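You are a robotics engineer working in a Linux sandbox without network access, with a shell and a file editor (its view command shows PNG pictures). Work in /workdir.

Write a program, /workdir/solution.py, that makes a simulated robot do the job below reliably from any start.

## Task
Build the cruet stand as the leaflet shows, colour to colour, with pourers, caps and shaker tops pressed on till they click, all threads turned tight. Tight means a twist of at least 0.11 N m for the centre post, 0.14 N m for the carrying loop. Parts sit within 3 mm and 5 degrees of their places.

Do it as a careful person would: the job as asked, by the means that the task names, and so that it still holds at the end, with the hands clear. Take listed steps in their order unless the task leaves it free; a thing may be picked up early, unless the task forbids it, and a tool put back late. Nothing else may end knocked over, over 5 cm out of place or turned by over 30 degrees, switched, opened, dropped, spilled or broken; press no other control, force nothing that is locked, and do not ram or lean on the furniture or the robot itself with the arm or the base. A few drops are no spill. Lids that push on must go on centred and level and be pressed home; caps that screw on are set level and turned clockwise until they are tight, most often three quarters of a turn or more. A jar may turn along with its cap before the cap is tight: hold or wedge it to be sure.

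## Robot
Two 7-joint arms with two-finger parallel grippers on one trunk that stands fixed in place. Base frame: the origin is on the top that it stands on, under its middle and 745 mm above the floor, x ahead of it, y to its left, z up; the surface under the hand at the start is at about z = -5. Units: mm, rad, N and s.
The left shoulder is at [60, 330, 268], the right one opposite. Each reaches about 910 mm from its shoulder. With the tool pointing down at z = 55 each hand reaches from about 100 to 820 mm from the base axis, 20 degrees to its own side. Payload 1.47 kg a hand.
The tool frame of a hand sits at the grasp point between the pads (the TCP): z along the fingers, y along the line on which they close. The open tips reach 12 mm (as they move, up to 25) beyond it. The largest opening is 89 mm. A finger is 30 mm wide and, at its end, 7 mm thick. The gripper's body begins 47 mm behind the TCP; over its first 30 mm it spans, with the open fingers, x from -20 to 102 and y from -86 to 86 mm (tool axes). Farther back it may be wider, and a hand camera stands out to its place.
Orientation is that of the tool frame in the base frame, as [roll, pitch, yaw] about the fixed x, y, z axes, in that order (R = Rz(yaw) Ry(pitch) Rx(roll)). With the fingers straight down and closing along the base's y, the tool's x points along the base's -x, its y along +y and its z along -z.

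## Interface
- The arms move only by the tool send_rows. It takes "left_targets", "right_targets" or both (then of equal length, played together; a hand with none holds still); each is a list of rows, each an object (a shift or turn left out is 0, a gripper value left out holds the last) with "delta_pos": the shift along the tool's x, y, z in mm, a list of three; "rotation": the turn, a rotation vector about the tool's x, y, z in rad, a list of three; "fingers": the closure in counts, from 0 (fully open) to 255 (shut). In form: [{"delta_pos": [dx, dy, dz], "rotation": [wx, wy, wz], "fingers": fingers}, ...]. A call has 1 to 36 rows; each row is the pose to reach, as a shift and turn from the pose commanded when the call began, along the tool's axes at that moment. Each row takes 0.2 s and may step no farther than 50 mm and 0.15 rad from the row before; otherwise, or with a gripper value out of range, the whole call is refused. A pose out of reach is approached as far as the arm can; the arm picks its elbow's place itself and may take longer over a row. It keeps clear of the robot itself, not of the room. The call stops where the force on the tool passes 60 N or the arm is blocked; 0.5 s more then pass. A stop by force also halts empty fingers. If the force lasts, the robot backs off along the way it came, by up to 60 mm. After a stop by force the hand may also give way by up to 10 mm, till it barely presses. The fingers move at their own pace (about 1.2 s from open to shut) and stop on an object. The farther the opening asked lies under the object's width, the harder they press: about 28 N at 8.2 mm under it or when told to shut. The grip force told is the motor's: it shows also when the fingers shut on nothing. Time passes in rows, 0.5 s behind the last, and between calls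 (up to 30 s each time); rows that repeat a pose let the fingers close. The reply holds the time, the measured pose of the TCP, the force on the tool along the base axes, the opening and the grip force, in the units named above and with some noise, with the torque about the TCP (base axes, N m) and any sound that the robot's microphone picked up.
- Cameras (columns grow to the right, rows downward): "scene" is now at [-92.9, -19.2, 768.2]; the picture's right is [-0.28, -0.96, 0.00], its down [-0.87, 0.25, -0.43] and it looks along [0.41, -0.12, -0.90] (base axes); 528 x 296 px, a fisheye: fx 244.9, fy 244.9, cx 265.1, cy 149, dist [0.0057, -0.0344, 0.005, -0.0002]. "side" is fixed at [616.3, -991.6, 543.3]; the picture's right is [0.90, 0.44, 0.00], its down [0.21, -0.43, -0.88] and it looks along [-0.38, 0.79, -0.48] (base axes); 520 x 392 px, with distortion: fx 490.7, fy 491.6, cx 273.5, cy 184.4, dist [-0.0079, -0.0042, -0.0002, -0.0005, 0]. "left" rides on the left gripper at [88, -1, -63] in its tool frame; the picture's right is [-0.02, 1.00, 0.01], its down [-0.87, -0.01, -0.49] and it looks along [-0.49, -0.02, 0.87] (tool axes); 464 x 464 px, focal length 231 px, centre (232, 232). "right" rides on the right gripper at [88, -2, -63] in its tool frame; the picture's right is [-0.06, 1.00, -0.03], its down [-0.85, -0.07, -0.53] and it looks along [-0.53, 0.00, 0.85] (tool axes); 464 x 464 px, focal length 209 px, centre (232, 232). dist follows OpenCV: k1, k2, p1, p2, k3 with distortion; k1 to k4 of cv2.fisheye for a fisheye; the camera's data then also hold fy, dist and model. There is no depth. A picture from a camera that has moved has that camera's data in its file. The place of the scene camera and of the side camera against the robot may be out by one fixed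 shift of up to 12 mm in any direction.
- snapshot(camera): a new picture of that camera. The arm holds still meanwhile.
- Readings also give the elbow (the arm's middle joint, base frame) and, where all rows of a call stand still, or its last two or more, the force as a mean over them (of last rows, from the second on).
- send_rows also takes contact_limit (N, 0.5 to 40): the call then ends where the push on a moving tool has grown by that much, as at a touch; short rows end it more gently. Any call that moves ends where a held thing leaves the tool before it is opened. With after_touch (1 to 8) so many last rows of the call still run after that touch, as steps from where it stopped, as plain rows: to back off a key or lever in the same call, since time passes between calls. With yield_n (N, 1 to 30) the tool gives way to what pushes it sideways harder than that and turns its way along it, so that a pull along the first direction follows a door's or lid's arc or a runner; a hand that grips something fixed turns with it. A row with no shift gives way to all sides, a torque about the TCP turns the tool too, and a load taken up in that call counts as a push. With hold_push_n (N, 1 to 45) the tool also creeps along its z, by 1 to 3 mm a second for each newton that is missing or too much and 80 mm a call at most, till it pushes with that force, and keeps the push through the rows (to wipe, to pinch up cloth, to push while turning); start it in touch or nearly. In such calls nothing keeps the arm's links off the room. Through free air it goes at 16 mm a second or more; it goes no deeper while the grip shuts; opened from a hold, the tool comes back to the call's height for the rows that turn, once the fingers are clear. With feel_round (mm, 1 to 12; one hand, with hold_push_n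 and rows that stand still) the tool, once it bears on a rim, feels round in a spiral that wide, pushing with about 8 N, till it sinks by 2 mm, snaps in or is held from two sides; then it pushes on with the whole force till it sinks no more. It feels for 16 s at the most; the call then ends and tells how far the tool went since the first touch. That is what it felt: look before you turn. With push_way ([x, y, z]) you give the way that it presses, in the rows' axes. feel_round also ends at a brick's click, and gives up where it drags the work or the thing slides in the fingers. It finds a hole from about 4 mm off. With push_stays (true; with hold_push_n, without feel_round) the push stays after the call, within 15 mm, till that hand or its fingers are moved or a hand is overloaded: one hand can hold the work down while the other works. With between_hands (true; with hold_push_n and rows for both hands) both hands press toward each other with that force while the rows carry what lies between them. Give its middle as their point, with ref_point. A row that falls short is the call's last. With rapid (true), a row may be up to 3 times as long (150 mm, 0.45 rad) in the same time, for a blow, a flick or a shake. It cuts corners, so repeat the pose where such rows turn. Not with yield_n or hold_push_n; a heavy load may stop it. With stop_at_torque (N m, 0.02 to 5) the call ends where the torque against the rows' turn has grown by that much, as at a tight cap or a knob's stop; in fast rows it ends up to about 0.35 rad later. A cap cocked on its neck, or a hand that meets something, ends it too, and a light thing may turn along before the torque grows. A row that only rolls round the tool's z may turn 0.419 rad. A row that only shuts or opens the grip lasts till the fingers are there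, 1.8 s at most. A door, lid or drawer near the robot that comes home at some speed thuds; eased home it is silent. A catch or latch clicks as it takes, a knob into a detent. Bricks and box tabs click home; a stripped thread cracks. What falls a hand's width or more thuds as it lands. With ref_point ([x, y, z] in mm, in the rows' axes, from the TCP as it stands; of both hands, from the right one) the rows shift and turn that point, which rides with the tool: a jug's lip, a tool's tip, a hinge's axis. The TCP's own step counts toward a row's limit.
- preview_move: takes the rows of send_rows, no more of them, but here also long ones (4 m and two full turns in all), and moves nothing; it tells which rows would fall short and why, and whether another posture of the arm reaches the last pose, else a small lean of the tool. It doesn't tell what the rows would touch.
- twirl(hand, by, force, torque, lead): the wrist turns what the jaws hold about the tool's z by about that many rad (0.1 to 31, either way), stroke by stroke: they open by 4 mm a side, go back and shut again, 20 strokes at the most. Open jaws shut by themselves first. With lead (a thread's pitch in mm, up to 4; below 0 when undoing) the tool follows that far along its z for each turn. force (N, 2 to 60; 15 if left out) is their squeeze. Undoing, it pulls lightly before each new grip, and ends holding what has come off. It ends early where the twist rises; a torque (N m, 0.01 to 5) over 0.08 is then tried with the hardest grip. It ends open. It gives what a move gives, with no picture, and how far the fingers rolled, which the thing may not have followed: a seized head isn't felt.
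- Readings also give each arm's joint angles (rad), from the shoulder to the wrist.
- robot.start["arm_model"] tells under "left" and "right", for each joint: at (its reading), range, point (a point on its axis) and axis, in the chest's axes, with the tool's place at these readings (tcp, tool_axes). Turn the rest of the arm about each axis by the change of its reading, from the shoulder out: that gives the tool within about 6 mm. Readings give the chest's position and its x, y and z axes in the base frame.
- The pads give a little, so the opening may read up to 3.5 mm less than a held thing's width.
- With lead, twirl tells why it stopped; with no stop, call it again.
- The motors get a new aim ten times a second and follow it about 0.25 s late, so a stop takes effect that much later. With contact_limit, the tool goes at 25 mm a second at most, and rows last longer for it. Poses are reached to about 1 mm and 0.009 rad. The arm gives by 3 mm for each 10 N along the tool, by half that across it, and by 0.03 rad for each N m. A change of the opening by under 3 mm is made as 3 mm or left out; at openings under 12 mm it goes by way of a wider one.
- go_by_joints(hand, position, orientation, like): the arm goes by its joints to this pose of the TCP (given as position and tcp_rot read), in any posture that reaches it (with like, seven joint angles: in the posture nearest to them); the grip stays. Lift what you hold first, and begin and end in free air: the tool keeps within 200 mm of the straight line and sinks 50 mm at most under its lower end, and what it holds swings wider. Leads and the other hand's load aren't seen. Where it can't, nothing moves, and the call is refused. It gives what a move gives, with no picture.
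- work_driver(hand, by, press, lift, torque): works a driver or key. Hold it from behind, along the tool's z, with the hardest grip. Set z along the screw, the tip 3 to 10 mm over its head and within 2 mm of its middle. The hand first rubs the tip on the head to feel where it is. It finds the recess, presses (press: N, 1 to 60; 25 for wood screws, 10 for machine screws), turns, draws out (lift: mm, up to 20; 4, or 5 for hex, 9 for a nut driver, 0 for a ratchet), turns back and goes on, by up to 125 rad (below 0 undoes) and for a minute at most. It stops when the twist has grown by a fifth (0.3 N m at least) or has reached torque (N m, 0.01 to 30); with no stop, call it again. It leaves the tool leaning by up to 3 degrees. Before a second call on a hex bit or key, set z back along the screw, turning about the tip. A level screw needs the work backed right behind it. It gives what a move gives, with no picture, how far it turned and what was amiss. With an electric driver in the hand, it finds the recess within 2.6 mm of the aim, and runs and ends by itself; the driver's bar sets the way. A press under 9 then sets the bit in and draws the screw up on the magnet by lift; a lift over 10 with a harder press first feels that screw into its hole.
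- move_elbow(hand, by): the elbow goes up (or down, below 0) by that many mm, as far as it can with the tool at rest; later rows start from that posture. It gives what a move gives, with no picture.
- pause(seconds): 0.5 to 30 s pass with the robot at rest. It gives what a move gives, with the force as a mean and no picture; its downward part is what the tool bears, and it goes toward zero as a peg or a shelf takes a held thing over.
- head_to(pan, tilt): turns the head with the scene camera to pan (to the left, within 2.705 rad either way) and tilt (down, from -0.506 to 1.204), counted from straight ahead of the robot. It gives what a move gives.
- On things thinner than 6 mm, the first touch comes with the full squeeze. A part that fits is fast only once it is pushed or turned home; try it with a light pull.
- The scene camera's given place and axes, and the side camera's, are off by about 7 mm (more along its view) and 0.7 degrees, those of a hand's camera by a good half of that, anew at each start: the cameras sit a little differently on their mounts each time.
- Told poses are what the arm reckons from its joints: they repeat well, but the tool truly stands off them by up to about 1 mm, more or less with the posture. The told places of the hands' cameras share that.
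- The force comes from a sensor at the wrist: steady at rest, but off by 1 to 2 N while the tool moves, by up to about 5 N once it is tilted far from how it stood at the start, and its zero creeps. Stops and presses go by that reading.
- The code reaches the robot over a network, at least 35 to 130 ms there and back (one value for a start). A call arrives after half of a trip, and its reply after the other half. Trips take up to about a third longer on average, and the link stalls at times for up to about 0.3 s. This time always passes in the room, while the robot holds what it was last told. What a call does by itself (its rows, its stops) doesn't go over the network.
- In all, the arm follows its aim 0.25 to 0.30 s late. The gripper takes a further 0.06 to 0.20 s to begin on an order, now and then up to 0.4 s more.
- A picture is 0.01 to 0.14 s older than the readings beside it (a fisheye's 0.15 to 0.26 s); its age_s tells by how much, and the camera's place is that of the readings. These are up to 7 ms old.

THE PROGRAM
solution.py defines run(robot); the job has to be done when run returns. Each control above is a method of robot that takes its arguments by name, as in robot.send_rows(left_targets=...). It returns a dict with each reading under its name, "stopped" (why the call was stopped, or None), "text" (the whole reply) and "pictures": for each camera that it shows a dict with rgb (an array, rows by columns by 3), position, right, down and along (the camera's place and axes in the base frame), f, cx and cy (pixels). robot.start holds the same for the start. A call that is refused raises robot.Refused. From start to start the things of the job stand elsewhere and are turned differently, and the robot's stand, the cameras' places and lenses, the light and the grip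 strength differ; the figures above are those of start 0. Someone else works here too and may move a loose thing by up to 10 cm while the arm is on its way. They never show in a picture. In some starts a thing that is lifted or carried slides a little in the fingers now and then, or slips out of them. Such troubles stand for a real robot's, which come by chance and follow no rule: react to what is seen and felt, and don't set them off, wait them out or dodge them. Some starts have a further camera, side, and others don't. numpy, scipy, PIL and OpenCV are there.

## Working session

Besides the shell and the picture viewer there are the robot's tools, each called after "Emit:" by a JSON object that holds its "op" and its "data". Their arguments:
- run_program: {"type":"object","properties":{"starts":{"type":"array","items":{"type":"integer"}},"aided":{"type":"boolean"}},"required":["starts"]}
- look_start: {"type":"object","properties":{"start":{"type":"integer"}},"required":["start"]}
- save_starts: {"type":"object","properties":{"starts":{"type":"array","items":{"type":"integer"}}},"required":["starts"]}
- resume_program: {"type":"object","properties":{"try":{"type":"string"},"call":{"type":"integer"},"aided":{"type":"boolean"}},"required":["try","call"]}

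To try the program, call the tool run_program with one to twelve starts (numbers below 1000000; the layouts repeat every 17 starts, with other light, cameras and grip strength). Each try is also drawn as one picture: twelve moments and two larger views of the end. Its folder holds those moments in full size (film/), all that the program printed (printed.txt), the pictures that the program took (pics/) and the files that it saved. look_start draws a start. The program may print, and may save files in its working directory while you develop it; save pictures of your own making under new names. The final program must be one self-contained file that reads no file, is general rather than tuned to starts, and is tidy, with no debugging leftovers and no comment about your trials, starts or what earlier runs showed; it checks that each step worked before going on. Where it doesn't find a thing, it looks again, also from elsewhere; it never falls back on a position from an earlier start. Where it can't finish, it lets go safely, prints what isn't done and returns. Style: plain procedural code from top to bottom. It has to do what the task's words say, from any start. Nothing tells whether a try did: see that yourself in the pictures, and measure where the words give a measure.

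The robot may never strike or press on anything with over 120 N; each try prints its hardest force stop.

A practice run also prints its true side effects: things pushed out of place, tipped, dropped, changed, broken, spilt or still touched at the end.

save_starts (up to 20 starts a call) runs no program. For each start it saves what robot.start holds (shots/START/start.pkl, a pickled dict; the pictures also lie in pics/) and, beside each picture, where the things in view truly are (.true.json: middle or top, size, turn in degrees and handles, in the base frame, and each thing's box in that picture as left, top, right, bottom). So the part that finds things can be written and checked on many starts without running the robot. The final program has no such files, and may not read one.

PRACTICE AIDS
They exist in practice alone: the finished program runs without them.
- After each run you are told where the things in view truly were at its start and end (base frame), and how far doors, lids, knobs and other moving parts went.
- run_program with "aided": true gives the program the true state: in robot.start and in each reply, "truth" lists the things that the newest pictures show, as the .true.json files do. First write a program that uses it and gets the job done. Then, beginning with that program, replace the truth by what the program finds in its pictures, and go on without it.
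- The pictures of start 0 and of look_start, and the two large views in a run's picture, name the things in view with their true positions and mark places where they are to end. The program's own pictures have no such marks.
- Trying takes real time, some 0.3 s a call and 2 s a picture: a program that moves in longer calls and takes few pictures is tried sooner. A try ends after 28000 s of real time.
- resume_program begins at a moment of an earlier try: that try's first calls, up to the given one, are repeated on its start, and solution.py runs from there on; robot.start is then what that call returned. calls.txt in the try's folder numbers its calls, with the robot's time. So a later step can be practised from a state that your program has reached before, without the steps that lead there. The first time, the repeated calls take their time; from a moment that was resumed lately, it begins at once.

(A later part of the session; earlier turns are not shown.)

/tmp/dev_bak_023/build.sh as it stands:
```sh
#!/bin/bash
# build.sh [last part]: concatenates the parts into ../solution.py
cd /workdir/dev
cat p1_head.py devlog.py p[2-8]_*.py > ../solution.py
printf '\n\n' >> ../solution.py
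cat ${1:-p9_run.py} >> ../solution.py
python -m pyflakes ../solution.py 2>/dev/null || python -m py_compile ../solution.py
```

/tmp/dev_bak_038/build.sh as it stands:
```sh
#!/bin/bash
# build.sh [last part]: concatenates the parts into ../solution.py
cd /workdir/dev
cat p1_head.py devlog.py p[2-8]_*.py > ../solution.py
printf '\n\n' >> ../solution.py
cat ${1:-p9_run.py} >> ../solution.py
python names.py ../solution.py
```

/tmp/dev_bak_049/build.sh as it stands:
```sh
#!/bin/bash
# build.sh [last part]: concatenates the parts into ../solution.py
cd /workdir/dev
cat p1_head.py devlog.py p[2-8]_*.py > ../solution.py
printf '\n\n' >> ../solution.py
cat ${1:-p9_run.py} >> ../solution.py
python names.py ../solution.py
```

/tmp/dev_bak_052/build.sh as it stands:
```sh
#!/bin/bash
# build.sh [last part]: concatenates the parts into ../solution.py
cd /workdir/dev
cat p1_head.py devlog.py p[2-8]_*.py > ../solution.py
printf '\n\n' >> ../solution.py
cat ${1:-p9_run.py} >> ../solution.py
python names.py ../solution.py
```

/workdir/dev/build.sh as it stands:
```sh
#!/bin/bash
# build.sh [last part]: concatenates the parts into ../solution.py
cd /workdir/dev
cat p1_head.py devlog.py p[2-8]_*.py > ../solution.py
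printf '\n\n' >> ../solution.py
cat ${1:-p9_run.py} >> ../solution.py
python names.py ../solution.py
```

```bash
cd /workdir/dev; cat p7_grip.py
```

```text
# ---------------------------------------------------------------- planning a grip

# For each kind: the height at which it is taken, its width there, how far the tips go past that point,
# and the tool's leans against its axis (degrees; below 0 the camera's side is lowered) with their costs.
SMALL_LEANS = {0: 0, -20: 0, -29: 1.5, -35: 0.5, -45: 0, -60: 0.7, -75: 2.5, 60: 2, 75: 2.5, 90: 4}
BOTTLE_LEANS = {-20: 0, -30: 0.3, -45: 1, -60: 3, 45: 2, 60: 3, 75: 4, 85: 5}
GRIPS = dict(post=(106, 12, 20, {0: 0, -45: 5, -60: 5, -75: 5, 75: 6}), plate=(2, 29.2, 6.5, {0: 0, -10: 3}),
             sleeve=(72, 23, 14, {0: 0, -20: 0.7, 20: 0.7, -45: 3, -60: 4, -75: 5, 75: 6}),
             loop=(10, 26, 3.5, {-45: 0.3, -52: 0, -60: 0, -68: 1.5, -76: 4}),
             cruet=(64, 39.4, 13, BOTTLE_LEANS), shaker=(57, 40, 12, BOTTLE_LEANS),
             pourer=(17, 24.6, 8, SMALL_LEANS), cap=(16, 19, 7, SMALL_LEANS), top=(7, 42.6, 6, {-15: 0, -20: 0.5, -27: 2, -45: 6}))
RING_GRIP = (34.5, 41, 9, {0: 0, -20: 1})


def grip_for(name):
    """A part that lies is taken less deep. A loop that stands is taken by its ring, as the ground leaves no room beside its hub."""
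    height, width, depth, leans = GRIPS[kind_of(name)]
    if W['parts'][name]['R'][2, 2] < 0.7:
        return height, width, min(depth, 0.4 * width), leans
    return RING_GRIP if name == 'loop' else GRIPS[kind_of(name)]


def way_back(kind):
    """How far the tool has to stand back from its grip to be clear of the part."""
    height, _, depth, _ = GRIPS[kind]
    return 35 if kind == 'loop' else max(35, KINDS[kind]['height'] - height + depth + 14)


def path_gaps(p, R, width, blocks):
    """The least free space of the fingers and of the rest of the hand on paths (paths x places) of the tool."""
    gap = tool_gaps(p.reshape(-1, 3), np.repeat(R, p.shape[1], 0), hand_balls(width), blocks).reshape(*p.shape[:2], -1).min(1)
    return gap[:, :FINGER_BALLS].min(1), gap[:, FINGER_BALLS:].min(1)


def gap_cost(fingers, body):
    return np.where((fingers > 0.5) & (body > 3), 0.4 * np.maximum(6 - fingers, 0) + 0.2 * np.maximum(15 - body, 0), np.inf)


def reach_cost(hand, p, R, cost, most, coming_from):
    """Adds the arm's cost to those of the cheapest paths; gives the postures at their starts, too."""
    q, total = np.zeros((len(p), 7)), np.full(len(p), np.inf)
    some = np.argsort(cost)[:min(most, np.isfinite(cost).sum())]
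    if len(some):
        q[some], total[some] = find_postures(hand, p[some], np.repeat(R[some, None], p.shape[1], 1), obstacles(), coming_from)
    return q, total + cost


def grips_on(name, skew, any_way):
    """The tool's poses that grip a part as it rests: places, axes, costs and leans; and the width that they grip.

    skew turns the grips about the upright; a quarter turn takes a lying part by its ends. With any_way,
    a lying part may also be taken such that it can't be stood up."""
    kind, part, info = kind_of(name), W['parts'][name], KINDS[kind_of(name)]
    height, width, depth, leans = grip_for(name)
    frame, by_corners = part['R'], kind in SMALL or kind in ('post', 'sleeve') and part['R'][2, 2] < 0.7
    rows = [(part['p'], tool_axes(0), np.inf, 0)]
    if 'period' not in info:
        frame = turn(UP, bearing(frame[:, 2])) @ turn([0, 1, 0], np.arccos(np.clip(frame[2, 2], -1, 1)))
    if skew:
        height, width = info['height'] / 2, np.cos(skew) * width + abs(np.sin(skew)) * (info['height'] if abs(skew) > 1 else 25)
    if frame[2, 2] < -0.7:
        # What stands on its head is taken such that it can be laid on its side.
        height, leans, by_corners = 6.5, {-122: 0, -126: 0, 144: 0, 148: 0}, kind == 'top'
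    elif any_way and frame[2, 2] < 0.7:
        leans = {**leans, -100: 4, 100: 4, -113: 4.5, -125: 5, 125: 5, -135: 5.5}
    for lean, cost in leans.items():
        for spin in np.arange(0, 6.28, info.get('period', np.pi / 12)):
            R = turn(UP, skew) @ frame @ tool_axes(spin, np.radians(lean))
            # The plate is taken through two neighbouring rings; upright, the hand has the hub on its camera's side.
            point = height * UP + (52 if lean else -52) * (kind == 'plate') * heading(spin)
            # Pads that lie across a cap or a pourer are set high, or they would land on what it goes on.
            point += 6.5 * UP * (dict(cap=55, pourer=80).get(kind, 95) < abs(lean) < 95 and not skew)
            # A part that lies low is held by the pads' lower corners, and the loop's hub so that they miss its ring.
            aside = 11.5 * np.sign(lean) if kind == 'loop' and abs(lean) > 30 else 14 * R[2, 0] * R[2, 2] * by_corners
            on_pad = [aside, 0, tip_reach(width) - depth]
            if R[2, 2] < -0.45 and abs(R[2, 1]) < 0.55:
                rows.append((part['p'] + frame @ point - R @ on_pad, R, cost + 6 * abs(R[2, 1]), lean))
                if abs(lean) > 90 and height > 50:
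                    # A long part that is only to be moved may be taken near its foot, too.
                    rows.append((rows[-1][0] - 36 * frame[:, 2], R, rows[-1][2] + 1, lean))
    return (*(np.array(column) for column in zip(*rows)), width)


def ways_to_take(name, skew, any_way):
    """The grips on a part with the tool's paths (approach, grip, lifted): paths, axes, openings, costs and leans."""
    at, R, cost, lean, width = grips_on(name, skew, any_way)
    for tried_p, tried_R in W['tried']:
        cost += 5 * (np.linalg.norm(at - tried_p, axis=1) < 20) * np.exp(4 * ((R * tried_R).sum((1, 2)) - 3))
    # By an arm's foot, fingers that are wide open get farther in, and the part is drawn out the way that they came.
    by_foot = min(block_distance(b, middle_of(name)) for b in foot_zones()) < 50
    lift, ways = 10 * UP - 40 * R[:, :, 2] if by_foot else 0 * at + 40 * UP, []
    for play, more in ((12, 0), (7, 1.5), (88 - width, 1))[:2 + by_foot]:
        p = at[:, None] + np.stack([-way_back(kind_of(name)) * R[:, :, 2], -12 * R[:, :, 2], 0 * at, lift], 1)
        low = np.full(len(p), True)
        for _ in range(9):
            low[low] = np.minimum(*(path_gaps(p[low, 2:3], R[low], width + extra, ground_blocks())[0] for extra in (0, play))) < 1.5
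            if not low.any():
                break
            p[low] += UP
        for _ in range(6 * by_foot):
            p -= (path_gaps(p[:, 2:3], R, width + play, foot_zones())[0] < 1.5)[:, None, None] * R[:, None, :, 2] * [1, 1, 0]
        short = ((at - p[:, 2]) * R[:, :, 2]).sum(1) / max(grip_for(name)[2], 6)
        fingers = path_gaps(p, R, width + play, standing_blocks([name, 'cloth']) + foot_zones())[0]
        low |= short > (1.2 if name == 'plate' else 0.65)
        more += gap_cost(fingers, path_gaps(p, R, width + play, obstacles([name]))[1]) + np.where(low, np.inf, 6 * short ** 2)
        ways.append((p, R, np.full(len(p), width + play), cost + more, lean))
    return [np.concatenate(column) for column in zip(*ways)]


def seat_in_hand(name, p, R):
    """How a part sits in the hand once the fingers shut on it in a pose: the pads square it and centre it."""
    kind, part = kind_of(name), W['parts'][name]
    axis = R.T @ part['R'][:, 2]
    by_ends = abs(axis[1]) > 0.8
    height, width = (KINDS[kind]['height'] / 2, KINDS[kind]['height']) if by_ends else grip_for(name)[:2]
    axes = Rot.from_rotvec(np.cross(axis, unit(axis * ([0, 1, 0] if by_ends else [1, 0, 1])))).as_matrix() @ R.T @ part['R']
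    if 'period' not in KINDS[kind]:
        axes = axes @ turn(UP, bearing(axes[0 if by_ends else 1]))
    return dict(name=name, p=((part['p'] - p) @ R + height * axis) * [1, 0, 1] - height * axes[:, 2], R=axes, width=width)


def ways_to_put(hand, grip, goals, rise, coming_from):
    """For goals (p, R) of a gripped part: the postures rise above them, and the costs."""
    R = np.array([goal_R @ grip['R'].T for _, goal_R in goals])
    at = np.array([goal_p for goal_p, _ in goals]) - R @ grip['p']
    p = np.stack([at + rise * UP, at + rise / 2 * UP, at, at - way_back(kind_of(grip['name'])) * R[:, :, 2]], 1)
    fingers, body = path_gaps(p, R, grip['width'] + 8, obstacles([grip['name']]))
    drop = np.array([goal_p[2] - goals[0][0][2] for goal_p, _ in goals])
    q, cost = reach_cost(hand, p, R, gap_cost(fingers, body) + 0.45 * drop, 36, coming_from)
    # A wrist that has to flip over on the way swings the part far round.
    return q, cost + 2 * np.maximum(np.abs(q[:, 4] - coming_from[4]) - 1.5, 0)


def plan_grip(name, first, goals, rise, any_way=False):
    """The cheapest way to take a part such that the same hand, best the one given first, can set it to one of the goals."""
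    best = dict(hand=first, cost=np.inf)
    for skew in np.array([0, 1, -1, 4, -4, 2, -2, 3, -3]) * np.pi / 8 if any_way and kind_of(name) in ('pourer', 'cap') else (0,):
        if best['cost'] < 7:
            break
        p, R, width, cost, lean = ways_to_take(name, skew, any_way)
        for hand in (first, other_hand(first)):
            q, total = reach_cost(hand, p, R, cost + 1.0 * (hand != first) + 2 * (skew != 0) + 2 * (abs(skew) > 0.5), 48, joints(hand))
            for k in sorted((np.argmin(np.where(lean == value, total, np.inf)) for value in set(lean[np.isfinite(total)])), key=total.item):
                if total[k] < best['cost']:
                    whole = total[k] + ways_to_put(hand, seat_in_hand(name, p[k, 2], R[k]), goals, rise, q[k])[1].min()
                    if whole < best['cost']:
                        best = dict(hand=hand, path=p[k], R=R[k], q=q[k], width=width[k], skew=skew, cost=whole)
                        best['note'] = (hand, int(lean[k]), round(float(skew), 1), round(float(cost[k]), 1), round(float(total[k]), 1), round(float(whole), 1))  # DEV
    log('grip', name, best.get('note'), best.get('q'))  # DEV
    return best


def spare_goals(name, rest=0, count=1, most=np.inf):
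    """Sets of poses, one for each free spot of the board, in which a part rests and can be taken to its seat for less than most."""
    info, part, found = KINDS[kind_of(name)], W['parts'][name], []
    tilt, height = info['rests'][rest]
    places = on_board(grid([50, 0, BOARD_TOP + height], 130, 400, 25)).reshape(-1, 3)
    room = np.min([block_distance(b, places) + (60 if b['half'][2] < 14 and b['radius'] < 30 else 0)
                   for b in standing_blocks([name]) + ground_blocks()[2:]], axis=0)
    worth = np.minimum(room, 125) - 0.06 * np.linalg.norm(places - [400, 0, 0], axis=1)
    for _ in range(3):
        place = places[worth.argmax()]
        worth[np.linalg.norm(places - place, axis=1) < 90] = -np.inf
        for yaw in bearing(W['arm'][nearer_hand(place)]['point'][0] - place) + np.array([0, 0.9, -0.9, 1.8, -1.8]):
            if sum(cost < 5 for cost, _ in found) < count:
                R = turn(UP, yaw) @ turn([0, 1, 0], tilt)
                W['parts'][name] = dict(p=place - info['middle'] * R[:, 2], R=R)
                found.append((plan_to_seat(name, nearer_hand(place))['cost'], W['parts'][name]))
    W['parts'][name] = part
    drops, period = (1, 4, 7, 11) if kind_of(name) in SMALL + ('plate', 'loop') else (1,), info.get('period', np.pi / 12)
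    return [[goal for drop in drops for goal in upright_goals(pose['p'] + drop * UP, period, pose['R'])]
            for cost, pose in sorted(found, key=lambda f: f[0])[:count] if cost < most]


def upright_goals(p, period=np.pi / 12, R=np.eye(3)):
    return [(p, R @ turn(UP, yaw)) for yaw in np.arange(0, 6.28, period)]


def seat_goals(name):
    return upright_goals(seat_of(name), np.pi / 3 if name == 'plate' else np.pi / 18, W['base'][1])


def plan_to_seat(name, hand):
    return plan_grip(name, hand, seat_goals(name), SEATS[kind_of(name)][1])


# ---------------------------------------------------------------- measuring and taking

def fit_part(name, p, R, views, loose=False):
    """Refines a part's pose: (merit, p, R). Unless loose, one that rests on a flat foot or a straight side keeps its tilt."""
    kind = kind_of(name)
    tilt = 0.2 if loose or kind in ('plate', 'pourer', 'loop') else 0.002
    grey = 0.3 if kind in SMALL and colour_of(name) != 'black' else 1.0
    p, R, _ = fit(KINDS[kind]['shape'], p, R, views, [8, 8, 0.6 + 20 * tilt, tilt, tilt, 0.3], grey)
    return merit(name, p, R, views), p, R


def locate(name, middle, views):
    """A part's pose near a point: (merit, p, R). If it doesn't plainly rest on the ground, it may on an edge or on another thing."""
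    places = grid(middle, 14, 14, 1.5).reshape(-1, 3)
    best = fit_part(name, *search(name, places, views, 1)[0][1:], views)
    if best[0] < 0.48:
        _, p, R = max((search(name, places, views, 1, lift)[0] for lift in (-8, -4, 0, 4, 8, 14)), key=lambda f: f[0])
        other = fit_part(name, p, R, views, True)
        best = other if other[0] > best[0] + 0.06 else best
    return best


# For each hollow kind: the radius within which its ends are judged, and how unevenly a closed end is shaded at the most.
HOLLOWS = dict(cap=(5.5, 0.04), top=(16.5, 0.08))


def hole_shows(kind, p, R, views):
    """Over 0 if a hollow part is open at its lower end: an open end is shaded unevenly, a closed one evenly."""
    radius, most = HOLLOWS[kind]
    disc, shifts = (grid([0, 0, 0], half, half, step).reshape(-1, 3) for half, step in ((radius, 0.5), (1.5, 1.5)))
    disc, total = disc[np.linalg.norm(disc, axis=1) < radius], 0
    for view in views:
        for end, sign in ((p, 1), (p + KINDS[kind]['height'] * R[:, 2], -1)):
            facing = -sign * R[:, 2] @ unit(camera(view)[0] - end)
            if facing > 0.25:
                grey = sample(cv2.GaussianBlur(view['rgb'].mean(2), (0, 0), 1), project(view, (disc[:, None] + shifts) @ R.T + end))
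                uneven = (grey - (disc + UP) @ np.linalg.lstsq(disc + UP, grey, rcond=None)[0]).std(0) / (grey.mean(0) + 10)
                total += sign * facing ** 2 * np.log(uneven.min() / most + 0.01)
                log('   end', sign, facing, 100 * uneven.min())  # DEV
    return total


def off_cloth(name):
    """If the cloth may hang over a part: some level directions in which that lies open."""
    middle = middle_of(name)
    near = [b for b in W['cloth'] if block_distance(b, middle) < 45 and kind_of(name) in SMALL]
    away = sum(unit((middle - b['middle']) * [1, 1, 0]) * (45 - block_distance(b, middle)) for b in near)
    return [turn(UP, yaw) @ unit(away) for yaw in (-0.7, 0, 0.7) if near]


def mistaken(name, p, R, views):
    """True if the views plainly show another loose bottle in a bottle's pose. The two then change places."""
    loose = [other for other in PARTS if kind_of(other) in BOTTLES and other not in W['mounted']]
    score, other = max((merit(other, p, R, views), other) for other in loose)
    if other == name or score < 0.42:
        return False
    log('NOTE mistaken', name, other, score)  # DEV
    W['parts'][name], W['parts'][other] = W['parts'].get(other, W['parts'][name]), dict(p=p, R=R)
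    return True


def measure(hand, name):
    """Looks at a part from close by and corrects its pose. False if it isn't where it was."""
    kind, middle, axis = kind_of(name), middle_of(name), W['parts'][name]['R'][:, 2]
    distance = dict(plate=230, post=230, cruet=180, shaker=170, sleeve=160).get(kind, 150)
    sides = ([axis, -axis] if kind in HOLLOWS and abs(axis[2]) < 0.7 else []) + off_cloth(name)
    views = [look(hand, middle, 105, lambda way, R: 25 * (1 - way @ unit(side + 0.6 * UP)), [name]) for side in sides]
    views = [view for view in views if view]
    views = look_round(hand, middle, distance, 2 + (kind in ('post', 'loop', 'cap')) - len(views), [name], views=views)
    if not views:
        return False
    score, p, R = locate(name, middle, views)
    shift = (p + KINDS[kind]['middle'] * R[:, 2] - middle) * [1, 1, 0]
    if np.linalg.norm(shift) > 10:
        score, p, R = max((score, p, R), locate(name, middle + 1.5 * shift, views), key=lambda f: f[0])
    if kind in HOLLOWS and hole_shows(kind, p, R, views) < 0:
        score, p, R = fit_part(name, p + KINDS[kind]['height'] * R[:, 2], R * [1, -1, -1], views)
    log('measured', name, 0.0, score, 0.0, p, R[:, 2], p + KINDS[kind]['middle'] * R[:, 2] - middle, [v['n'] for v in views])  # DEV
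    # The board's wooden strips look a little like a sleeve that lies.
    if kind in BOTTLES and mistaken(name, p, R, views) or score < (0.42 if name == 'sleeve' else 0.33):
        return False
    W['parts'][name] = dict(p=p, R=R)
    return True


def find_again(name):
    """Looks for a part that isn't where it was: round that place, under the cloth's rim, then all over the table from several sides."""
    last, tried = ground(middle_of(name) if name in W['parts'] else W['base'][0]), []
    rounds = [(last, 3, 0.4, 0.22)] + [(ground(b['middle']), 5, 1.0, 0.2) for b in W['cloth'][:1] if kind_of(name) in SMALL]
    for spot, count, slant, least in rounds + [(None, 0, 0.0, 0.22), (None, 0, 0.6, 0.17), (None, 0, -0.6, 0.14)]:
        W['parts'].pop(name, None)
        W['unseen'] = [block(last, [0, 0, KINDS[kind_of(name)]['height']], 900)]
        views = look_round(nearer_hand(spot), spot, 240, count, ['cloth'], slant) if count else scan_table(slant)
        W['unseen'] = []
        places = grid(spot, 150, 150, 3) if count else table_places()
        for score, p, R in search_between(name, places, views, 6)[:3] if views else ():
            log('again', name, slant, score, p)  # DEV
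            W['parts'][name] = dict(p=p, R=R)
            if score > (0.37 if any(np.linalg.norm(middle_of(name) - place) < 15 for place in tried) else least):
                tried.append(middle_of(name))
                if measure(nearer_hand(p), name):
                    return True
    W['parts'].pop(name, None)
    return False


def holds(hand):
    return abs(opening(hand) + 1 - W['held'][hand]['width']) < 4.5


def grasp(name, plan):
    """Shuts the fingers on a part as planned. False if it has gone, or if the grip fails."""
    hand, part, (above, _, at, _) = plan['hand'], W['parts'][name], plan['path']
    set_opening(hand, plan['width'])
    W['tried'].append((at, plan['R']))
    if not (park(other_hand(hand)) and travel(hand, plan['q'])):
        return False
    score = match(kind_of(name), grid(middle_of(name), 4, 4, 1).reshape(-1, 3), part['R'], [snap(hand)]).max()
    log('grip', name, plan['note'])  # DEV
    log('still there', name, score)  # DEV
    if score < 0.22 and not off_cloth(name):
        return False
    # The plate's rings are so thin that the tips go down till they touch what it rests on.
    deeper = max(at[2] - tip_reach(plan['width']) - part['p'][2] + 4, 0) if name == 'plate' else 0
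    if feel_to(hand, at - deeper * UP, plan['R'], 5) < 3 + deeper:
        set_opening(hand, 0)
        W['held'][hand] = seat_in_hand(name, *tool_pose(hand))
        if plan['skew'] and 15 < opening(hand) < plan['width'] - 2:
            W['held'][hand]['width'] = opening(hand) + 1
        if holds(hand):
            return True
        del W['held'][hand]
    log('NOTE grip failed', opening(hand), np.linalg.norm(tool_pose(hand)[0] - at))  # DEV
    set_opening(hand, plan['width'] + 4)
    slide(hand, above + max(tool_pose(hand)[0][2] - at[2], 0) * UP, step=20)
    return False


def take(name, plan):
    """Picks a part up as planned. False unless it is then in the hand."""
    hand = plan['hand']
    if not grasp(name, plan):
        return False
    slide(hand, plan['path'][3], step=20)
    if not holds(hand):
        del W['held'][hand]
        draw_off(hand, plan['width'] + 6, way_back(kind_of(name)))
    return hand in W['held']


def check_grip(hand):
    """Looks whether the held part sits in the fingers as it was taken. A little slide downward is allowed for."""
    grip, view, (p, R) = W['held'][hand], snap(hand), tool_pose(hand)
    kind, taken = kind_of(grip['name']), grip.setdefault('taken', grip['p'])
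    middle = taken + KINDS[kind]['middle'] * grip['R'][:, 2]
    # How far off the part is hardly shows, so that is left free.
    down, ray = unit(-R[2] * [1, 0, 1]), unit(middle - CAMERA_AT)
    shifts = grid([4, 0, 0], 8, 8, 0.5).reshape(-1, 3)[:, :2]
    views = [dict(view, place=(view['place'] - p) @ R, axes=R.T @ view['axes'])]
    scores = match(kind, middle + shifts @ [down, ray], grip['R'], views)
    best = max(scores.max(), match(kind, middle + grid([0, 0, 0], 2.5, 2.5, 0.5).reshape(-1, 3)[:, [0, 2, 1]], grip['R'], views).max())
    slid = shifts[np.argmax(scores - 0.002 * (shifts ** 2).sum(1)), 0]
    log('in hand', grip['name'], slid, best)  # DEV
    grip['p'] = taken + slid * down * (slid > 2 and abs(down @ ray) < 0.92)
    return best > 0.23


def held_pose(hand):
    p, R = tool_pose(hand)
    return p + R @ W['held'][hand]['p'], R @ W['held'][hand]['R']


def bring(hand, goals, rise):
    """Carries the held part to rise above the best of the goals. Gives that goal, or None."""
    q, cost = ways_to_put(hand, W['held'][hand], goals, rise, joints(hand))
    for k in np.tile(np.argsort(cost)[:np.isfinite(cost).sum()], 3)[:5]:
        if holds(hand) and travel(hand, q[k]) and holds(hand):
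            return goals[k]
        if holds(hand):
            edge_up(hand, 170)
    return None


def tool_for(hand, p, R):
    """The tool's pose that puts the held part in a pose."""
    axes = R @ W['held'][hand]['R'].T
    return p - axes @ W['held'][hand]['p'], axes


def draw_off(hand, width, way):
    """Opens the fingers, lifts them off whatever they rest on, and draws them back."""
    set_opening(hand, width)
    p, R = W['aim'][hand]
    slide(hand, p + 3 * UP)
    slide(hand, p + 3 * UP - way * R[:, 2], step=20)


def let_go(hand):
    """Leaves the held part where it is. If it is seen to come along with the fingers, it is set back and they open wider."""
    (p, R), (at, axes) = held_pose(hand), tool_pose(hand)
    grip = W['held'].pop(hand)
    kind = kind_of(grip['name'])
    W['parts'][grip['name']] = dict(p=p, R=R)
    middles = grid(middle_of(grip['name']), 3, 3, 1).reshape(-1, 3)
    for wider in (0, 6, 12):
        if wider:
            feel_to(hand, at, axes, 4)
        draw_off(hand, grip['width'] + dict(cap=14, plate=18).get(kind, 8) + wider, way_back(kind))
        views = [snap(hand)]
        stays, clings = (match(kind, middles + shift, R, views).max() for shift in (0, tool_pose(hand)[0] - at))
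        log('NOTE clings' if clings > stays else 'left', kind, stays, clings)  # DEV
        if clings < max(stays + 0.1, 0.38 if kind in SMALL else 0.25):
            break


def put_down(hand, goals, rise=30):
    """Sets the held part down at the best of the goals, or else under the hand. One that has slipped out is noted as lost."""
    goal = bring(hand, goals, rise) if goals and holds(hand) else None
    if holds(hand):
        p, R = tool_for(hand, *goal) if goal else (ground(tool_pose(hand)[0]), tool_pose(hand)[1])
        feel_to(hand, p - UP, R, 4, 3.0)
        let_go(hand)
    else:
        p, R = held_pose(hand)
        W['parts'][W['held'].pop(hand)['name']] = dict(p=ground(p), R=np.eye(3), lost=True)
```

```bash
cd /workdir/dev; cat p8_job.py; cat off.py | head -80; cat sv.py
```

```text
# ---------------------------------------------------------------- the stand

# For each kind: the height of its seat over the wells' rims; and, over that seat, the height to which it is
# carried, the one at which it meets a rim if it is off centre, and the most at which it rests once it is in.
SEATS = dict(post=(-4.6, 30, 12, 8), plate=(30.2, 124, 108, 9), sleeve=(41.2, 114, 97, 9), loop=(130.3, 26, 8.5, 7.5),
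             cruet=(-4.6, 115, 38, 2.5), shaker=(-4.6, 115, 38, 2.5),
             pourer=(87.4, 28, 14, 7), cap=(107.4, 34, 19, 14), top=(66.5, 45, 7, 5.5))


def carrier_of(name):
    """The bottle on which a small part belongs."""
    return colour_of(name) + (' shaker' if kind_of(name) == 'top' else ' cruet')


def seat_of(name):
    kind, (p, R) = kind_of(name), W['base']
    height = p[2] + SEATS[kind][0]
    if kind in SMALL and carrier_of(name) in W['mounted']:
        bottle = W['parts'][carrier_of(name)]
        p = bottle['p'] + KINDS[kind_of(carrier_of(name))]['height'] * bottle['R'][:, 2]
    elif kind in BOTTLES + SMALL:
        p = p + R @ WELLS[colour_of(name)]
    return np.r_[p[:2], height]


def refit(name, p, R, views, reach, twist=0.0):
    """Finds an upright thing again near a pose, at the same height: (merit, p, R)."""
    kind = kind_of(name)
    axes = [turn(UP, yaw) @ R for yaw in np.arange(-twist, twist + 0.01, 0.04)]
    _, p, R = best_poses(name, grid(p + KINDS[kind]['middle'] * R[:, 2], reach, reach, 1.5).reshape(-1, 3), axes, views, 1)[0]
    p, R, _ = fit(KINDS[kind]['shape'], p, R, views, [3, 3, 0.3, 1e-4, 1e-4, 0.1], 0.1 if name == 'base' else 1.0)
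    return merit(name, p, R, views), p, R


def move_stand(before, after):
    """Lets the base and all that it bears follow one of its parts from one pose to another."""
    R = after[1] @ before[1].T
    shift = after[0] - R @ before[0]
    W['base'] = (R @ W['base'][0] + shift, R @ W['base'][1])
    for name in W['mounted']:
        W['parts'][name] = dict(p=R @ W['parts'][name]['p'] + shift, R=R @ W['parts'][name]['R'])


def plate_turn(R):
    """By how much the rings of a plate with these axes are turned off the wells."""
    return wrap(6 * (bearing(R[:, 0]) - bearing(W['base'][1][:, 0]))) / 6


def find_stand(views):
    """Corrects the stand's pose, and the plate's turn on it."""
    views = without(views, [b for name in W['mounted'] if name != 'plate' for b in part_blocks(name)])
    laden = any(kind_of(name) in BOTTLES for name in W['mounted'])
    if views and not laden:
        score, p, R = refit('base', *W['base'], views, 9, 0.4)
        if score < 0.4:
            _, rough_p, rough_R = find_base(views)
            score, p, R = max((score, p, R), refit('base', np.r_[rough_p[:2], p[2]], rough_R, views, 9, 0.2), key=lambda f: f[0])
        log('base', score, p - W['base'][0], np.degrees(bearing(R[:, 0])))  # DEV
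        if score > 0.25:
            move_stand(W['base'], (np.r_[p[:2], W['base'][0][2]], R))
    if 'plate' in W['mounted']:
        plate = W['parts']['plate']
        score, p, R = refit('plate', plate['p'], plate['R'], views, 6, 0.12 if laden else 0.52)
        if score < 0.3:
            score, p, R = max((score, p, R), refit('plate', plate['p'], plate['R'], views, 24, 0.4), key=lambda f: f[0])
        log('plate', score, p - W['base'][0], np.degrees(bearing(R[:, 0])))  # DEV
        if score > 0.25 and not laden:
            W['parts']['plate'] = dict(p=p, R=R)
        elif score > 0.25:
            # Bottles turn the plate toward the wells. Little of it shows between them, so beyond that only a plain shift counts.
            before = plate_turn(plate['R'])
            plate['R'] = turn(UP, np.clip(plate_turn(R), *sorted((0, before))) - before) @ plate['R']
            if max(np.hypot(*(p - plate['p'] + (R - plate['R']) @ at)[:2]) for at in WELLS.values()) > 2.5:
                move_stand((plate['p'], plate['R']), (np.r_[p[:2], plate['p'][2]], R))


def stack_of(name):
    """The mounted parts of a part's colour, from the bottle up."""
    return [other for other in W['mounted'] if colour_of(other) == colour_of(name) and kind_of(other) in BOTTLES + SMALL]


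def leaning(bottle, height, lean):
    """The point at a height over the wells' rims on the axis of a bottle that leans in its ring."""
    pivot = np.r_[seat_of(bottle)[:2], W['base'][0][2] + 22]
    return pivot + (height - 22) * lean[:, 2] + 14 * np.hypot(*lean[:2, 2]) * UP


def lean_of(bottle, views):
    """The turn by which a bottle, with what it bears, leans in its ring; None unless the views plainly show one."""
    names = stack_of(bottle)
    leans = [np.eye(3)] + [turn(heading(way), tilt) for tilt in (0.12, 0.18, 0.24, 0.3, 0.36) for way in np.arange(0, 6.28, 0.065 / tilt)]
    shifts, scores = grid([0, 0, 0], 3, 3, 1.5).reshape(-1, 3), []
    for lean in leans:
        middles = [leaning(bottle, SEATS[kind_of(name)][0] + KINDS[kind_of(name)]['middle'], lean) for name in names]
        scores.append(np.mean([match(kind_of(name), middle + shifts, lean, views) for name, middle in zip(names, middles)], 0).max())
    log('lean', bottle, scores[0], max(scores[1:]), leans[1 + np.argmax(scores[1:])][:, 2])  # DEV
    return leans[np.argmax(scores)] if max(scores) > max(scores[0] + 0.05, 0.24) else None


def set_upright(hand, bottle, lean):
    """Takes a leaning bottle by its topmost part and turns it back."""
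    upright = {name: W['parts'][name] for name in stack_of(bottle)}
    W['parts'].update({name: dict(p=leaning(bottle, SEATS[kind_of(name)][0], lean), R=lean) for name in upright})
    head = stack_of(bottle)[-1]
    goal = leaning(bottle, SEATS[kind_of(head)][0] + 1.5, np.eye(3))
    plan = plan_grip(head, hand, upright_goals(goal), 10)
    if np.isfinite(plan['cost']) and grasp(head, plan):
        hand = plan['hand']
        feel_to(hand, *tool_for(hand, goal, lean.T @ held_pose(hand)[1]), 6, 3.0)
        let_go(hand)
    W['parts'].update(upright)


def look_at_stand(hand, name):
    """Two views of a part's seat. They correct the stand's pose, and a bottle that leans there is set upright."""
    kind, stack = kind_of(name), stack_of(name)
    for tries_left in (2, 1, 0):
        target = np.r_[seat_of(name)[:2], W['base'][0][2] + min(SEATS[kind][0] + KINDS[kind]['middle'], 90)]
        in_line = [other for other in W['mounted'] if np.linalg.norm((seat_of(other) - target)[:2]) < 10]
        views = look_round(hand, target, 170 if kind in SMALL else 200, 2, in_line)
        find_stand(views)
        lean = lean_of(stack[0], views) if stack and tries_left else None
        if lean is None:
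            return views
        set_upright(hand, stack[0], lean)


def inspect(hand, name, least=0.25):
    """Tells whether a mounted part sits in its place. One that doesn't, at a second look either, no longer counts as mounted."""
    kind = kind_of(name)
    for eye in (hand, other_hand(hand)):
        views = look_at_stand(eye, name)
        _, p, R = refit(name, seat_of(name), turn(UP, bearing(W['parts'][name]['R'][:, 0])), views, 4.5, 1.6 * (name == 'loop'))
        p, R, _ = fit(KINDS[kind]['shape'], p, R, views, [3, 3, 3, 0.004, 0.004, 0.2])
        score, off = outline_merit(kind, p, R, views), p - seat_of(name)
        log('INSPECT', name, score, off, np.degrees(np.arccos(R[2, 2])), [v['n'] for v in views])  # DEV
        if score > least and np.hypot(*off[:2]) < 6.5 and abs(off[2]) < (7 if name in TWISTS else 3.6):
            W['parts'].update({other: dict(p=np.r_[p[:2], W['parts'][other]['p'][2]], R=np.eye(3)) for other in stack_of(name)})
            W['parts'][name] = dict(p=p, R=R)
            return True
    W['mounted'].remove(name)
    W['done'] = [other for other in W['done'] if other != name]
    return False


# ---------------------------------------------------------------- setting, pressing and turning

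# Where a part is tried in turn, in steps from its seat along the pads and across them.
POKES = [(0, 0), (-1, 0), (1, 0), (0, 1), (0, -1), (-2, 0), (2, 0), (-1, -1), (1, 1), (-1, 1), (1, -1),
         (0, 2), (0, -2), (-3, 0), (3, 0)]


def ring_offset(name):
    """How far the plate's ring stands off the well of a bottle."""
    plate, seat = W['parts']['plate'], seat_of(name)
    return min(((plate['p'] + plate['R'] @ at - seat) * [1, 1, 0] for at in WELLS.values()), key=np.linalg.norm)


def set_in(hand, p, R):
    """Lowers the held part onto its seat; where it meets a rim, it tries again a little to the side."""
    name = W['held'][hand]['name']
    _, rise, entry, rest = SEATS[kind_of(name)]
    at, axes = tool_for(hand, p, R)
    across = unit(axes[:, 1] * [1, 1, 0])
    lead_in, pokes = (ring_offset(name), POKES[:5] + POKES[:1]) if kind_of(name) in BOTTLES else (np.zeros(3), POKES)
    if name == 'loop':
        # It sinks onto its stud by so little that the stud's top is felt first, beside the hole.
        beside = at - 7 * unit(axes[:, 2] * [1, 1, 0] + 0.01 * np.cross(across, UP))
        slide(hand, beside + (entry + 8) * UP, axes, step=12)
        rest, pokes = min(feel_to(hand, beside - 6 * UP, axes, 4, 3.0) - 6.55, entry + 5), POKES[:5] + POKES
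        log('NOTE stud', round(rest + 0.55, 1))  # DEV
        slide(hand, beside + (max(rest, entry) + 6) * UP, axes, step=12)
    heights = []
    for x, y in pokes:
        aim = at + 2.2 * (x * np.cross(across, UP) + y * across)
        slide(hand, np.r_[(aim + lead_in)[:2], W['aim'][hand][0][2]], axes)
        if np.linalg.norm(lead_in) > 1 and feel_to(hand, aim + lead_in + 22 * UP, axes, 4, 4.0) < 2:
            feel_to(hand, aim + 12 * UP, axes, 4, 3.0)
        height = feel_to(hand, aim - 6 * UP, axes, 4, 3.0) - 6
        log('poke', x, y, height, lead_in)  # DEV
        if not holds(hand) or -5 < height < rest:
            return holds(hand)
        if not -5 < height < entry + 10:
            break
        heights.append(height)
        if len(heights) == 5 and name == 'loop':
            rest = max(rest, np.median(heights) - 1.2)
        # A bottle that rests equally high wherever it is tried has slid in the fingers.
        if len(heights) == 5 and kind_of(name) in BOTTLES and np.median(heights) - min(heights) < 0.8:
            rest = 9
        slide(hand, np.r_[W['aim'][hand][0][:2], at[2] + max(height, entry) + 5], axes, step=12)
    slide(hand, np.r_[W['aim'][hand][0][:2], at[2] + max(height + 5, rise)], axes, step=12)
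    return False


def reach_for(hands, name, at, R, cost, width):
    """Brings an empty hand to 35 mm before the best of some tool poses at a part. Gives the hand and that pose."""
    p = np.stack([at - 35 * R[:, :, 2], at], 1)
    cost = cost + gap_cost(*path_gaps(p, R, width, obstacles([name])))
    cost[path_gaps(p, R, width, part_blocks(name))[1] < 3] = np.inf
    for hand in hands:
        q, total = reach_cost(hand, p, R, cost, 48, joints(hand))
        for k in np.argsort(total)[:min(3, np.isfinite(total).sum())]:
            set_opening(hand, width)
            if park(other_hand(hand)) and travel(hand, q[k]):
                return hand, at[k], R[k]
    return None, None, None


def align_plate():
    """While the plate's rings stand off the wells, the finger tips go into a ring, over to its well, and spread there."""
    hand = nearer_hand(W['base'][0])
    for _ in range(3):
        plate = W['parts']['plate']
        angle, rings = plate_turn(plate['R']), np.array([plate['R'] @ at for at in WELLS.values()] * 2)
        if abs(angle) < 0.035:
            return
        R = np.array([tool_axes(bearing(ring), tilt) for ring, tilt in zip(rings, np.repeat([-0.25, -0.4], 6))])
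        tips = np.r_[plate['p'][:2], seat_of('plate')[2] - 5] + rings
        hand, at, R = reach_for((hand, other_hand(hand)), 'plate', tips - tip_reach(0) * R[:, :, 2], R, np.repeat([0, 2], 6), 0)
        if not hand:
            return
        if feel_to(hand, at, R, 4) < 2:
            # Under the loop the plate is stiff, and the arm gives a little.
            feel_to(hand, at + (60 * angle + 2 * np.sign(angle) * ('loop' in W['mounted'])) * R[:, 1], R, 8, 2.0)
            set_opening(hand, 24)
        draw_off(hand, 0, 35)
        look_at_stand(hand, 'plate')


# For each small part: the height at which the finger tips press it, and their opening as they come down.
PRESSES = dict(pourer=(20, 13), cap=(23, 0), top=(13, 0))


def push_home(hand, most, lowest):
    """Pushes down, harder and harder and giving way to the side, till a click is heard or the tool gets too low; then eases off."""
    idle = force(hand)
    for _ in range(24):
        push = force(hand) - idle
        if W['clicked'] or push[2] > most or tool_pose(hand)[0][2] < lowest:
            break
        if slide(hand, W['aim'][hand][0] + np.clip(0.25 * push, -1.5, 1.5) * [1, 1, 0] - 2 * UP, step=4)['stopped']:
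            break
    slide(hand, tool_pose(hand)[0], step=6)


def press_on(hand, name):
    """Presses a part home. Where the grip can't give enough force, the finger tips press on its middle."""
    if hand in W['held']:
        push_home(hand, 46, (tool_pose(hand)[0] + seat_of(name) - held_pose(hand)[0])[2] - 2.5)
        let_go(hand)
    if W['clicked']:
        return True
    height, width = PRESSES[kind_of(name)]
    tilts = np.repeat([0, -0.12, -0.25], 24)
    R = np.array([tool_axes(k * np.pi / 12, tilt) for k, tilt in enumerate(tilts)])
    at = seat_of(name) + height * UP - tip_reach(width) * R[:, :, 2] - 10 * (tilts < 0)[:, None] * R[:, :, 0]
    hand, at, R = reach_for((hand, other_hand(hand)), name, at, R, -12 * tilts, width)
    if not hand:
        return False
    if 0.5 < feel_to(hand, at - 5 * UP, R, 4, 3.0) < 20:
        log('press touch', tool_pose(hand)[0] - at)  # DEV
        set_opening(hand, 0)
        push_home(hand, 50, at[2] - 5)
    set_opening(hand, 1.7 * width)
    slide(hand, W['aim'][hand][0] + 55 * UP, R, step=15)
    return W['clicked']


# For each thread: the twist that counts as tight (N m).
TWISTS = dict(post=0.11, loop=0.14)


def twist(hand, angle, step, push, **options):
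    """Turns the tool clockwise about the upright, pushing down so that the base doesn't turn along. True if the torque stopped it."""
    down, count = -W['aim'][hand][1][2], max(int(np.ceil(angle / step)), 1)
    rows = [dict(rotation=(down * angle * (k + 1) / count).tolist()) for k in range(count)]
    reply = W['robot'].send_rows(**{hand + '_targets': rows}, hold_push_n=push, push_way=down.tolist(), **options)
    return 'torque' in (take_reply(hand, reply, None)['stopped'] or '')


def run_down(hand, name, width):
    """Spins a thread down from above, with a new grip after each half turn, till it binds."""
    q, (p, R) = joints(hand), tool_pose(hand)
    clockwise = np.sign(forward(hand, q)[3][0, 6] @ -UP)
    for _ in range(dict(post=11, loop=18)[name]):
        set_opening(hand, width)
        roll = (clockwise * q[6] + bearing(R[:, 0]) - bearing(tool_pose(hand)[1][:, 0]) + 2.8) % np.pi - 2.8
        axes = tool_axes(bearing(R[:, 0]) + clockwise * q[6] - roll)
        if not swing_to(hand, inverse(hand, p, axes, np.r_[q[:6], clockwise * roll], 5)[0][0]):
            break
        set_opening(hand, 0)
        if opening(hand) < 2:
            break
        gripped_at = tool_pose(hand)[0]
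        if twist(hand, min(2.6 - roll, np.pi), 0.16, 6, stop_at_torque=0.06):
            return True
        # A hand that is off the thread's axis is drawn toward that axis as it turns.
        p = p + np.clip((tool_pose(hand)[0] - gripped_at) / 2, -1.5, 1.5) * [1, 1, 0]
    return False


def tighten(hand, name, ahead):
    """Grips a part whose axis lies ahead of the TCP, and turns it on in small steps till it is well tight or the pads slip."""
    def felt():
        return W['reply'][hand + '_wrist_torque'][2] - ahead / 1000 * np.cross(tool_pose(hand)[1][:, 2], force(hand))[2]

    twists = [felt()]
    set_opening(hand, 0)
    for k in range(14 if opening(hand) > 2 else 0):
        twist(hand, 0.05, 0.025, 12 + k, ref_point=[0, 0, ahead])
        twists.append(felt())
        log('twist', twists[-1] - twists[0])  # DEV
        if np.mean(twists[-2:]) - twists[0] > TWISTS[name] + 0.08:
            return True
    return sum(felt_twist - twists[0] > TWISTS[name] + 0.04 for felt_twist in twists) > 3


def screw_on(hand, name):
    """Screws the post or the loop down and tight. The post is too thin above to take the last twist, so that is given low down."""
    width, height = dict(post=(30, 108), loop=(53, 47))[name]
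    part = W['parts'][name]
    if name == 'post' and hand in W['held'] and tool_pose(hand)[1][2, 2] < -0.999:
        del W['held'][hand]
    else:
        if hand in W['held']:
            let_go(hand)
            W['parts'][name] = part
        yaws = bearing(part['R'][:, 1]) + np.arange(0, 6.28, KINDS[name].get('period', np.pi / 4))
        R = np.array([tool_axes(yaw) for yaw in yaws])
        hand, at, R = reach_for((hand, other_hand(hand)), name, np.tile(part['p'] + height * UP, (len(R), 1)), R, 0 * yaws, width)
        if not hand:
            return False
        if feel_to(hand, at, R, 5) > 4:
            draw_off(hand, width, 70)
            return False
    tight = run_down(hand, name, width)
    set_opening(hand, width)
    tight = tight and (name == 'post' or tighten(hand, name, 0))
    draw_off(hand, width, 70)
    if tight and name == 'post':
        R = np.array([tool_axes(k * np.pi / 12, tilt) for tilt in (-0.62, -0.7) for k in range(24)])
        hand, at, R = reach_for((hand, other_hand(hand)), name, seat_of(name) + 22 * UP - 16 * R[:, :, 2], R, np.zeros(48), 32)
        if not hand:
            return False
        tight = feel_to(hand, at, R, 5) < 4 and tighten(hand, name, 16)
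        draw_off(hand, 32, 40)
    return tight
# offline harness: loads the program's parts and replays saved pictures
import pickle, glob, os, sys, time
os.chdir('/workdir/dev')
for _f in ['p1_head.py', 'p2_arm.py'] + sorted(glob.glob('p[3-9]*.py')):
    exec(compile(open(_f).read(), _f, 'exec'))
from truth import truth
RIMS = KINDS['base']['shape']
np.set_printoptions(suppress=True, linewidth=220, precision=2)
def log(*a): print(*[round(float(x), 2) if isinstance(x, (float, np.floating)) else x for x in a])
def log_reply(*a): pass
def keep(*a, **k): pass
class Fake:
    def snapshot(self, camera): return {'pictures': {camera: self.pic}}
def boot(s):
    r = Fake(); r.start = pickle.load(open(f'/workdir/shots/{s}/start.pkl', 'rb')); begin(r)
def old_view(f):
    p = pickle.load(open(f, 'rb')); W['robot'].pic = p; rep = dict(W['reply']); W['reply'] = rep
    for h in HANDS:
        if 'q' in p:
            tcp, axes = forward(h, p['q'][h])[:2]
            rep[h + '_joint angles'] = p['q'][h]; rep[h + '_position'] = tcp[0]; rep[h + '_tcp_rot'] = Rot.from_matrix(axes[0]).as_euler('xyz')
    h = p['cam']
    rep[h + '_position'] = p['tcp']; rep[h + '_tcp_rot'] = Rot.from_matrix(p['R']).as_euler('xyz'); rep[h + '_width'] = p.get('width', 88.8)
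    return snap(h)
def tile(ims, out, cols):
    ims = list(ims); H = max(i.shape[0] for i in ims); Wd = max(i.shape[1] for i in ims)
    ims = [np.pad(i, ((0, H - i.shape[0]), (0, Wd - i.shape[1]), (0, 0))) for i in ims]
    while len(ims) % cols: ims.append(np.zeros_like(ims[0]))
    cv2.imwrite(out, np.vstack([np.hstack(ims[i:i + cols]) for i in range(0, len(ims), cols)]))
def u8(im, g=1.0): return np.ascontiguousarray(np.clip(im[..., ::-1] * g, 0, 255).astype(np.uint8))
def overlay(shape, p, R, views, size=240, gain=1.4, margin=1.25):
    ims = []
    for v in views:
        X, T, outer = outline(shape, (camera(v)[0] - p) @ R); px = project(v, X @ R.T + p); c = (px.max(0) + px.min(0)) / 2
        s = size / max(30, np.ptp(px, axis=0).max() * margin)
        M = np.array([[s, 0, size / 2 - c[0] * s], [0, s, size / 2 - c[1] * s]])
        im = cv2.warpAffine(u8(v['rgb'], gain), M, (size, size), flags=cv2.INTER_CUBIC)
        for q, ou in zip(px * s + M[:, 2], outer): cv2.circle(im, tuple(np.round(q * 4).astype(int)), 3, (0, 255, 0) if ou else (255, 0, 255), -1, cv2.LINE_AA, 2)
        ims.append(np.ascontiguousarray(im[::-1, ::-1]))
    return ims
def cal0():
    W['mount']['right']=np.array([-0.84,2.08,1.18,.9,.16,.23])/[1,1,1,200,200,200];W['mount']['left']=np.array([-2.38,2.57,2.52,2.05,-1.01,-1.03])/[1,1,1,200,200,200]
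    W['board']=(np.array([285.7,-157.2,19.9]),turn(UP,np.radians(3.5)))
TN={'post':'centre post','plate':'ring plate','sleeve':'wooden sleeve','loop':'carrying loop','black cruet':'soy cruet','blue cruet':'vinegar cruet','red cruet':'chilli cruet','yellow cruet':'sesame cruet','green shaker':'pepper shaker','orange shaker':'spice shaker'}
def terr(T,name,p,R):
    t=T.get(TN.get(name,name.replace(' cap',' spout cap')))
    return np.nan if t is None else np.linalg.norm((p+KINDS[kind_of(name)]['height']/2*R[:,2]-t['centre'])[:2])
class Run:
    def __init__(self, d):
        self.d = d = d if '/' in d else sorted(glob.glob(f'/workdir/runs/{d}' if '_' in d else f'/workdir/runs/*_start{d}'))[-1]
        self.s = int(d.split('start')[-1].split('_')[0]); self.meta = [None]
        with open(d + '/views.pkl', 'rb') as f:
            while True:
                try: self.meta.append(pickle.load(f))
                except EOFError: break
        pics = sorted(glob.glob(d + '/pics/*_left.png') + glob.glob(d + '/pics/*_right.png'), key=lambda f: int(os.path.basename(f).split('_')[0]))
        self.pics = [None] + pics[-(len(self.meta) - 1):]
        boot(self.s if os.path.exists(f'/workdir/shots/{self.s}/start.pkl') else 0)
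    def state(self, n):
        import copy
        W.update(copy.deepcopy(self.meta[n]['state'])); W['leaflet'] = W.pop('fixtures', W['leaflet']); W['cloth'] = W.pop('cloths', W['cloth'])
    def view(self, n):
        m = self.meta[n]; keepr = W['reply']; W['reply'] = m['state']['reply']
        W['robot'].pic = dict(m['picture'], rgb=cv2.imread(self.pics[n])[:, :, ::-1]); v = snap(m['hand']); W['reply'] = keepr; v['n'] = n
        return v
    def views(self, ns): return [self.view(n) for n in ns]
exec(open('off.py').read())
def surveys(first=28, last=999):
    for d in sorted(glob.glob('/workdir/runs/*_start*')):
        b=os.path.basename(d)
        if not first<=int(b[:3])<=last or not os.path.exists(d+'/views.pkl'): continue
        if 'base ' not in open(d+'/log.txt').read(20000): continue
        yield b
def survey_of(run):
    r=Run(run); n=next((i for i in range(1,len(r.meta)) if r.meta[i]['state'].get('leaflet',r.meta[i]['state'].get('fixtures'))),None)
    if n is None: return r,None,None
    r.state(n); return r,n,r.views(range(1,n))
```

```bash
cd /workdir/dev; ./build.sh; cp -r /workdir/dev /tmp/dev_bak_053; cat ls1 ls2
```

```text
unused: ['_copy']
#!/usr/bin/env python
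# ls1 DIR: one line per attempt
import sys,re,glob
for d in sys.argv[1:]:
    d=glob.glob('/workdir/runs/'+d)[0]; print('#',d.split('/')[-1]); out=''
    for l in open(d+'/log.txt'):
        t=l[1:l.index(' ')].split('.')[0] if l.startswith('[') else ''; b=l[l.find(']')+2:].strip(); b=re.sub(r'\s+',' ',b).replace('[ ','[')
        if b.startswith('=='): print(out); out=t+' '+b[3:]+':'
        elif b.startswith('measured'): out+=' M'+re.search(r' 0\.0 (\S+)',b)[1]
        elif b.startswith('grip'): g=re.search(r'\((.*?)\)',b); last=g and g[1].replace("'",'').replace(', ',',').replace('left','L').replace('right','R')
        elif b.startswith('still'): out+=' <%s> S'%last+b.split()[-1]
        elif b.startswith('in hand'): out+=' H'+'/'.join(b.split()[-2:])
        elif b.startswith('poke'): out+=' p%.0f'%float(b.split()[3])
        elif b.startswith('twist'): out+=' t'+b.split()[1][1:]
        elif b.startswith('INSPECT'): out+=' I'+re.search(r' (-?\d\.\d+ \[.*?\])',b)[1]
        elif b.startswith('again'): out+=' A'
        elif b.startswith('no route'): out+=' NOROUTE'
        elif b.startswith('refused'): out+=' REFUSED'
        elif b.startswith('press touch'): out+=' PRESS'
        elif b.startswith('NOTE'): out+=' {'+b[5:]+'}'
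        elif b.startswith('. '):
            if 'heard' in b: out+=' *'+re.search(r'heard: (\w+)',b)[1]
            if 'out of reach' in b: out+=' REACH'
            m=re.search(r'stopped[^:]*: (.{0,28})',b)
            if m and 'the force on the tool chang' not in m[1]: out+=' STOP('+m[1]+')'
    print(out)
#!/bin/bash
# only the attempts that are not plain
./ls1 "$@" | python -c "
import sys,re
for l in sys.stdin:
    l=l.rstrip()
    l=re.sub(r'STOP\(the torque[^)]*\)','TQ',l)
    plain=re.match(r'^\d+ [a-z ]+ 0: M0\.[4-9]\d? <[^>]*> S0\.[3-9]\d? H\S+ H\S+ (\{stud [5-8]\.\d\} )?(\*snap )?p-?[0-5]( TQ( t\.\d+){1,8})?( PRESS)?( \*snap)? I0\.[4-9]\d? \[[^\]]*\]$',l)
    if l and not plain: print(l[:330])
"
```

Emit:
{"op": "run_program", "data": {"starts": [203,220,237,254,271,288,208,225]}}

```text
start 203: the simulator could not run this start; take another

start 220: the simulator could not run this start; take another

start 237: the simulator could not run this start; take another

start 254: the simulator could not run this start; take another

start 271: the simulator could not run this start; take another

start 288: the simulator could not run this start; take another

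start 208: the simulator could not run this start; take another

start 225: the simulator could not run this start; take another
```

```bash
cd /workdir; ls -d runs/05[3-9]* ; ls -la runs/054* 2>/dev/null | head -30; df -h /workdir /tmp | cat; free -m; ps aux --sort=-%mem | head -5; du -sh runs
```

```text
runs/053_start203
runs/053_start208
runs/053_start220
runs/053_start225
runs/053_start237
runs/053_start254
runs/055_start203
runs/055_start208
runs/055_start220
runs/055_start225
runs/055_start237
runs/055_start254
runs/055_start271
runs/055_start288
Filesystem      Size  Used Avail Use% Mounted on
/dev/vda        252G  9.8G   72G  12% /
/dev/vda        252G  9.8G   72G  12% /
               total        used        free      shared  buff/cache   available
Mem:            3984         410        3351          13         494        3574
Swap:              0           0           0
USER       PID %CPU %MEM    VSZ   RSS TTY      STAT START   TIME COMMAND
root         1  0.4  0.3  68328 16004 ?        S<Ll 06:50   4:41 /process_api --firecracker-init --addr 0.0.0.0:2024 --max-ws-buffer-size 32768 --block-local-connections --log-vsock-port 5002 --control-vsock-port 5001 --listen-vsock-port 2024 --tcp-readiness-only --auth-required
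agent      506  0.0  0.1   6092  5064 ?        Ss   06:50   0:01 bash /dev/fd/3
agent    17074  0.0  0.1   7112  4236 ?        R    22:31   0:00 ps aux --sort=-%mem
7.4G	runs
```

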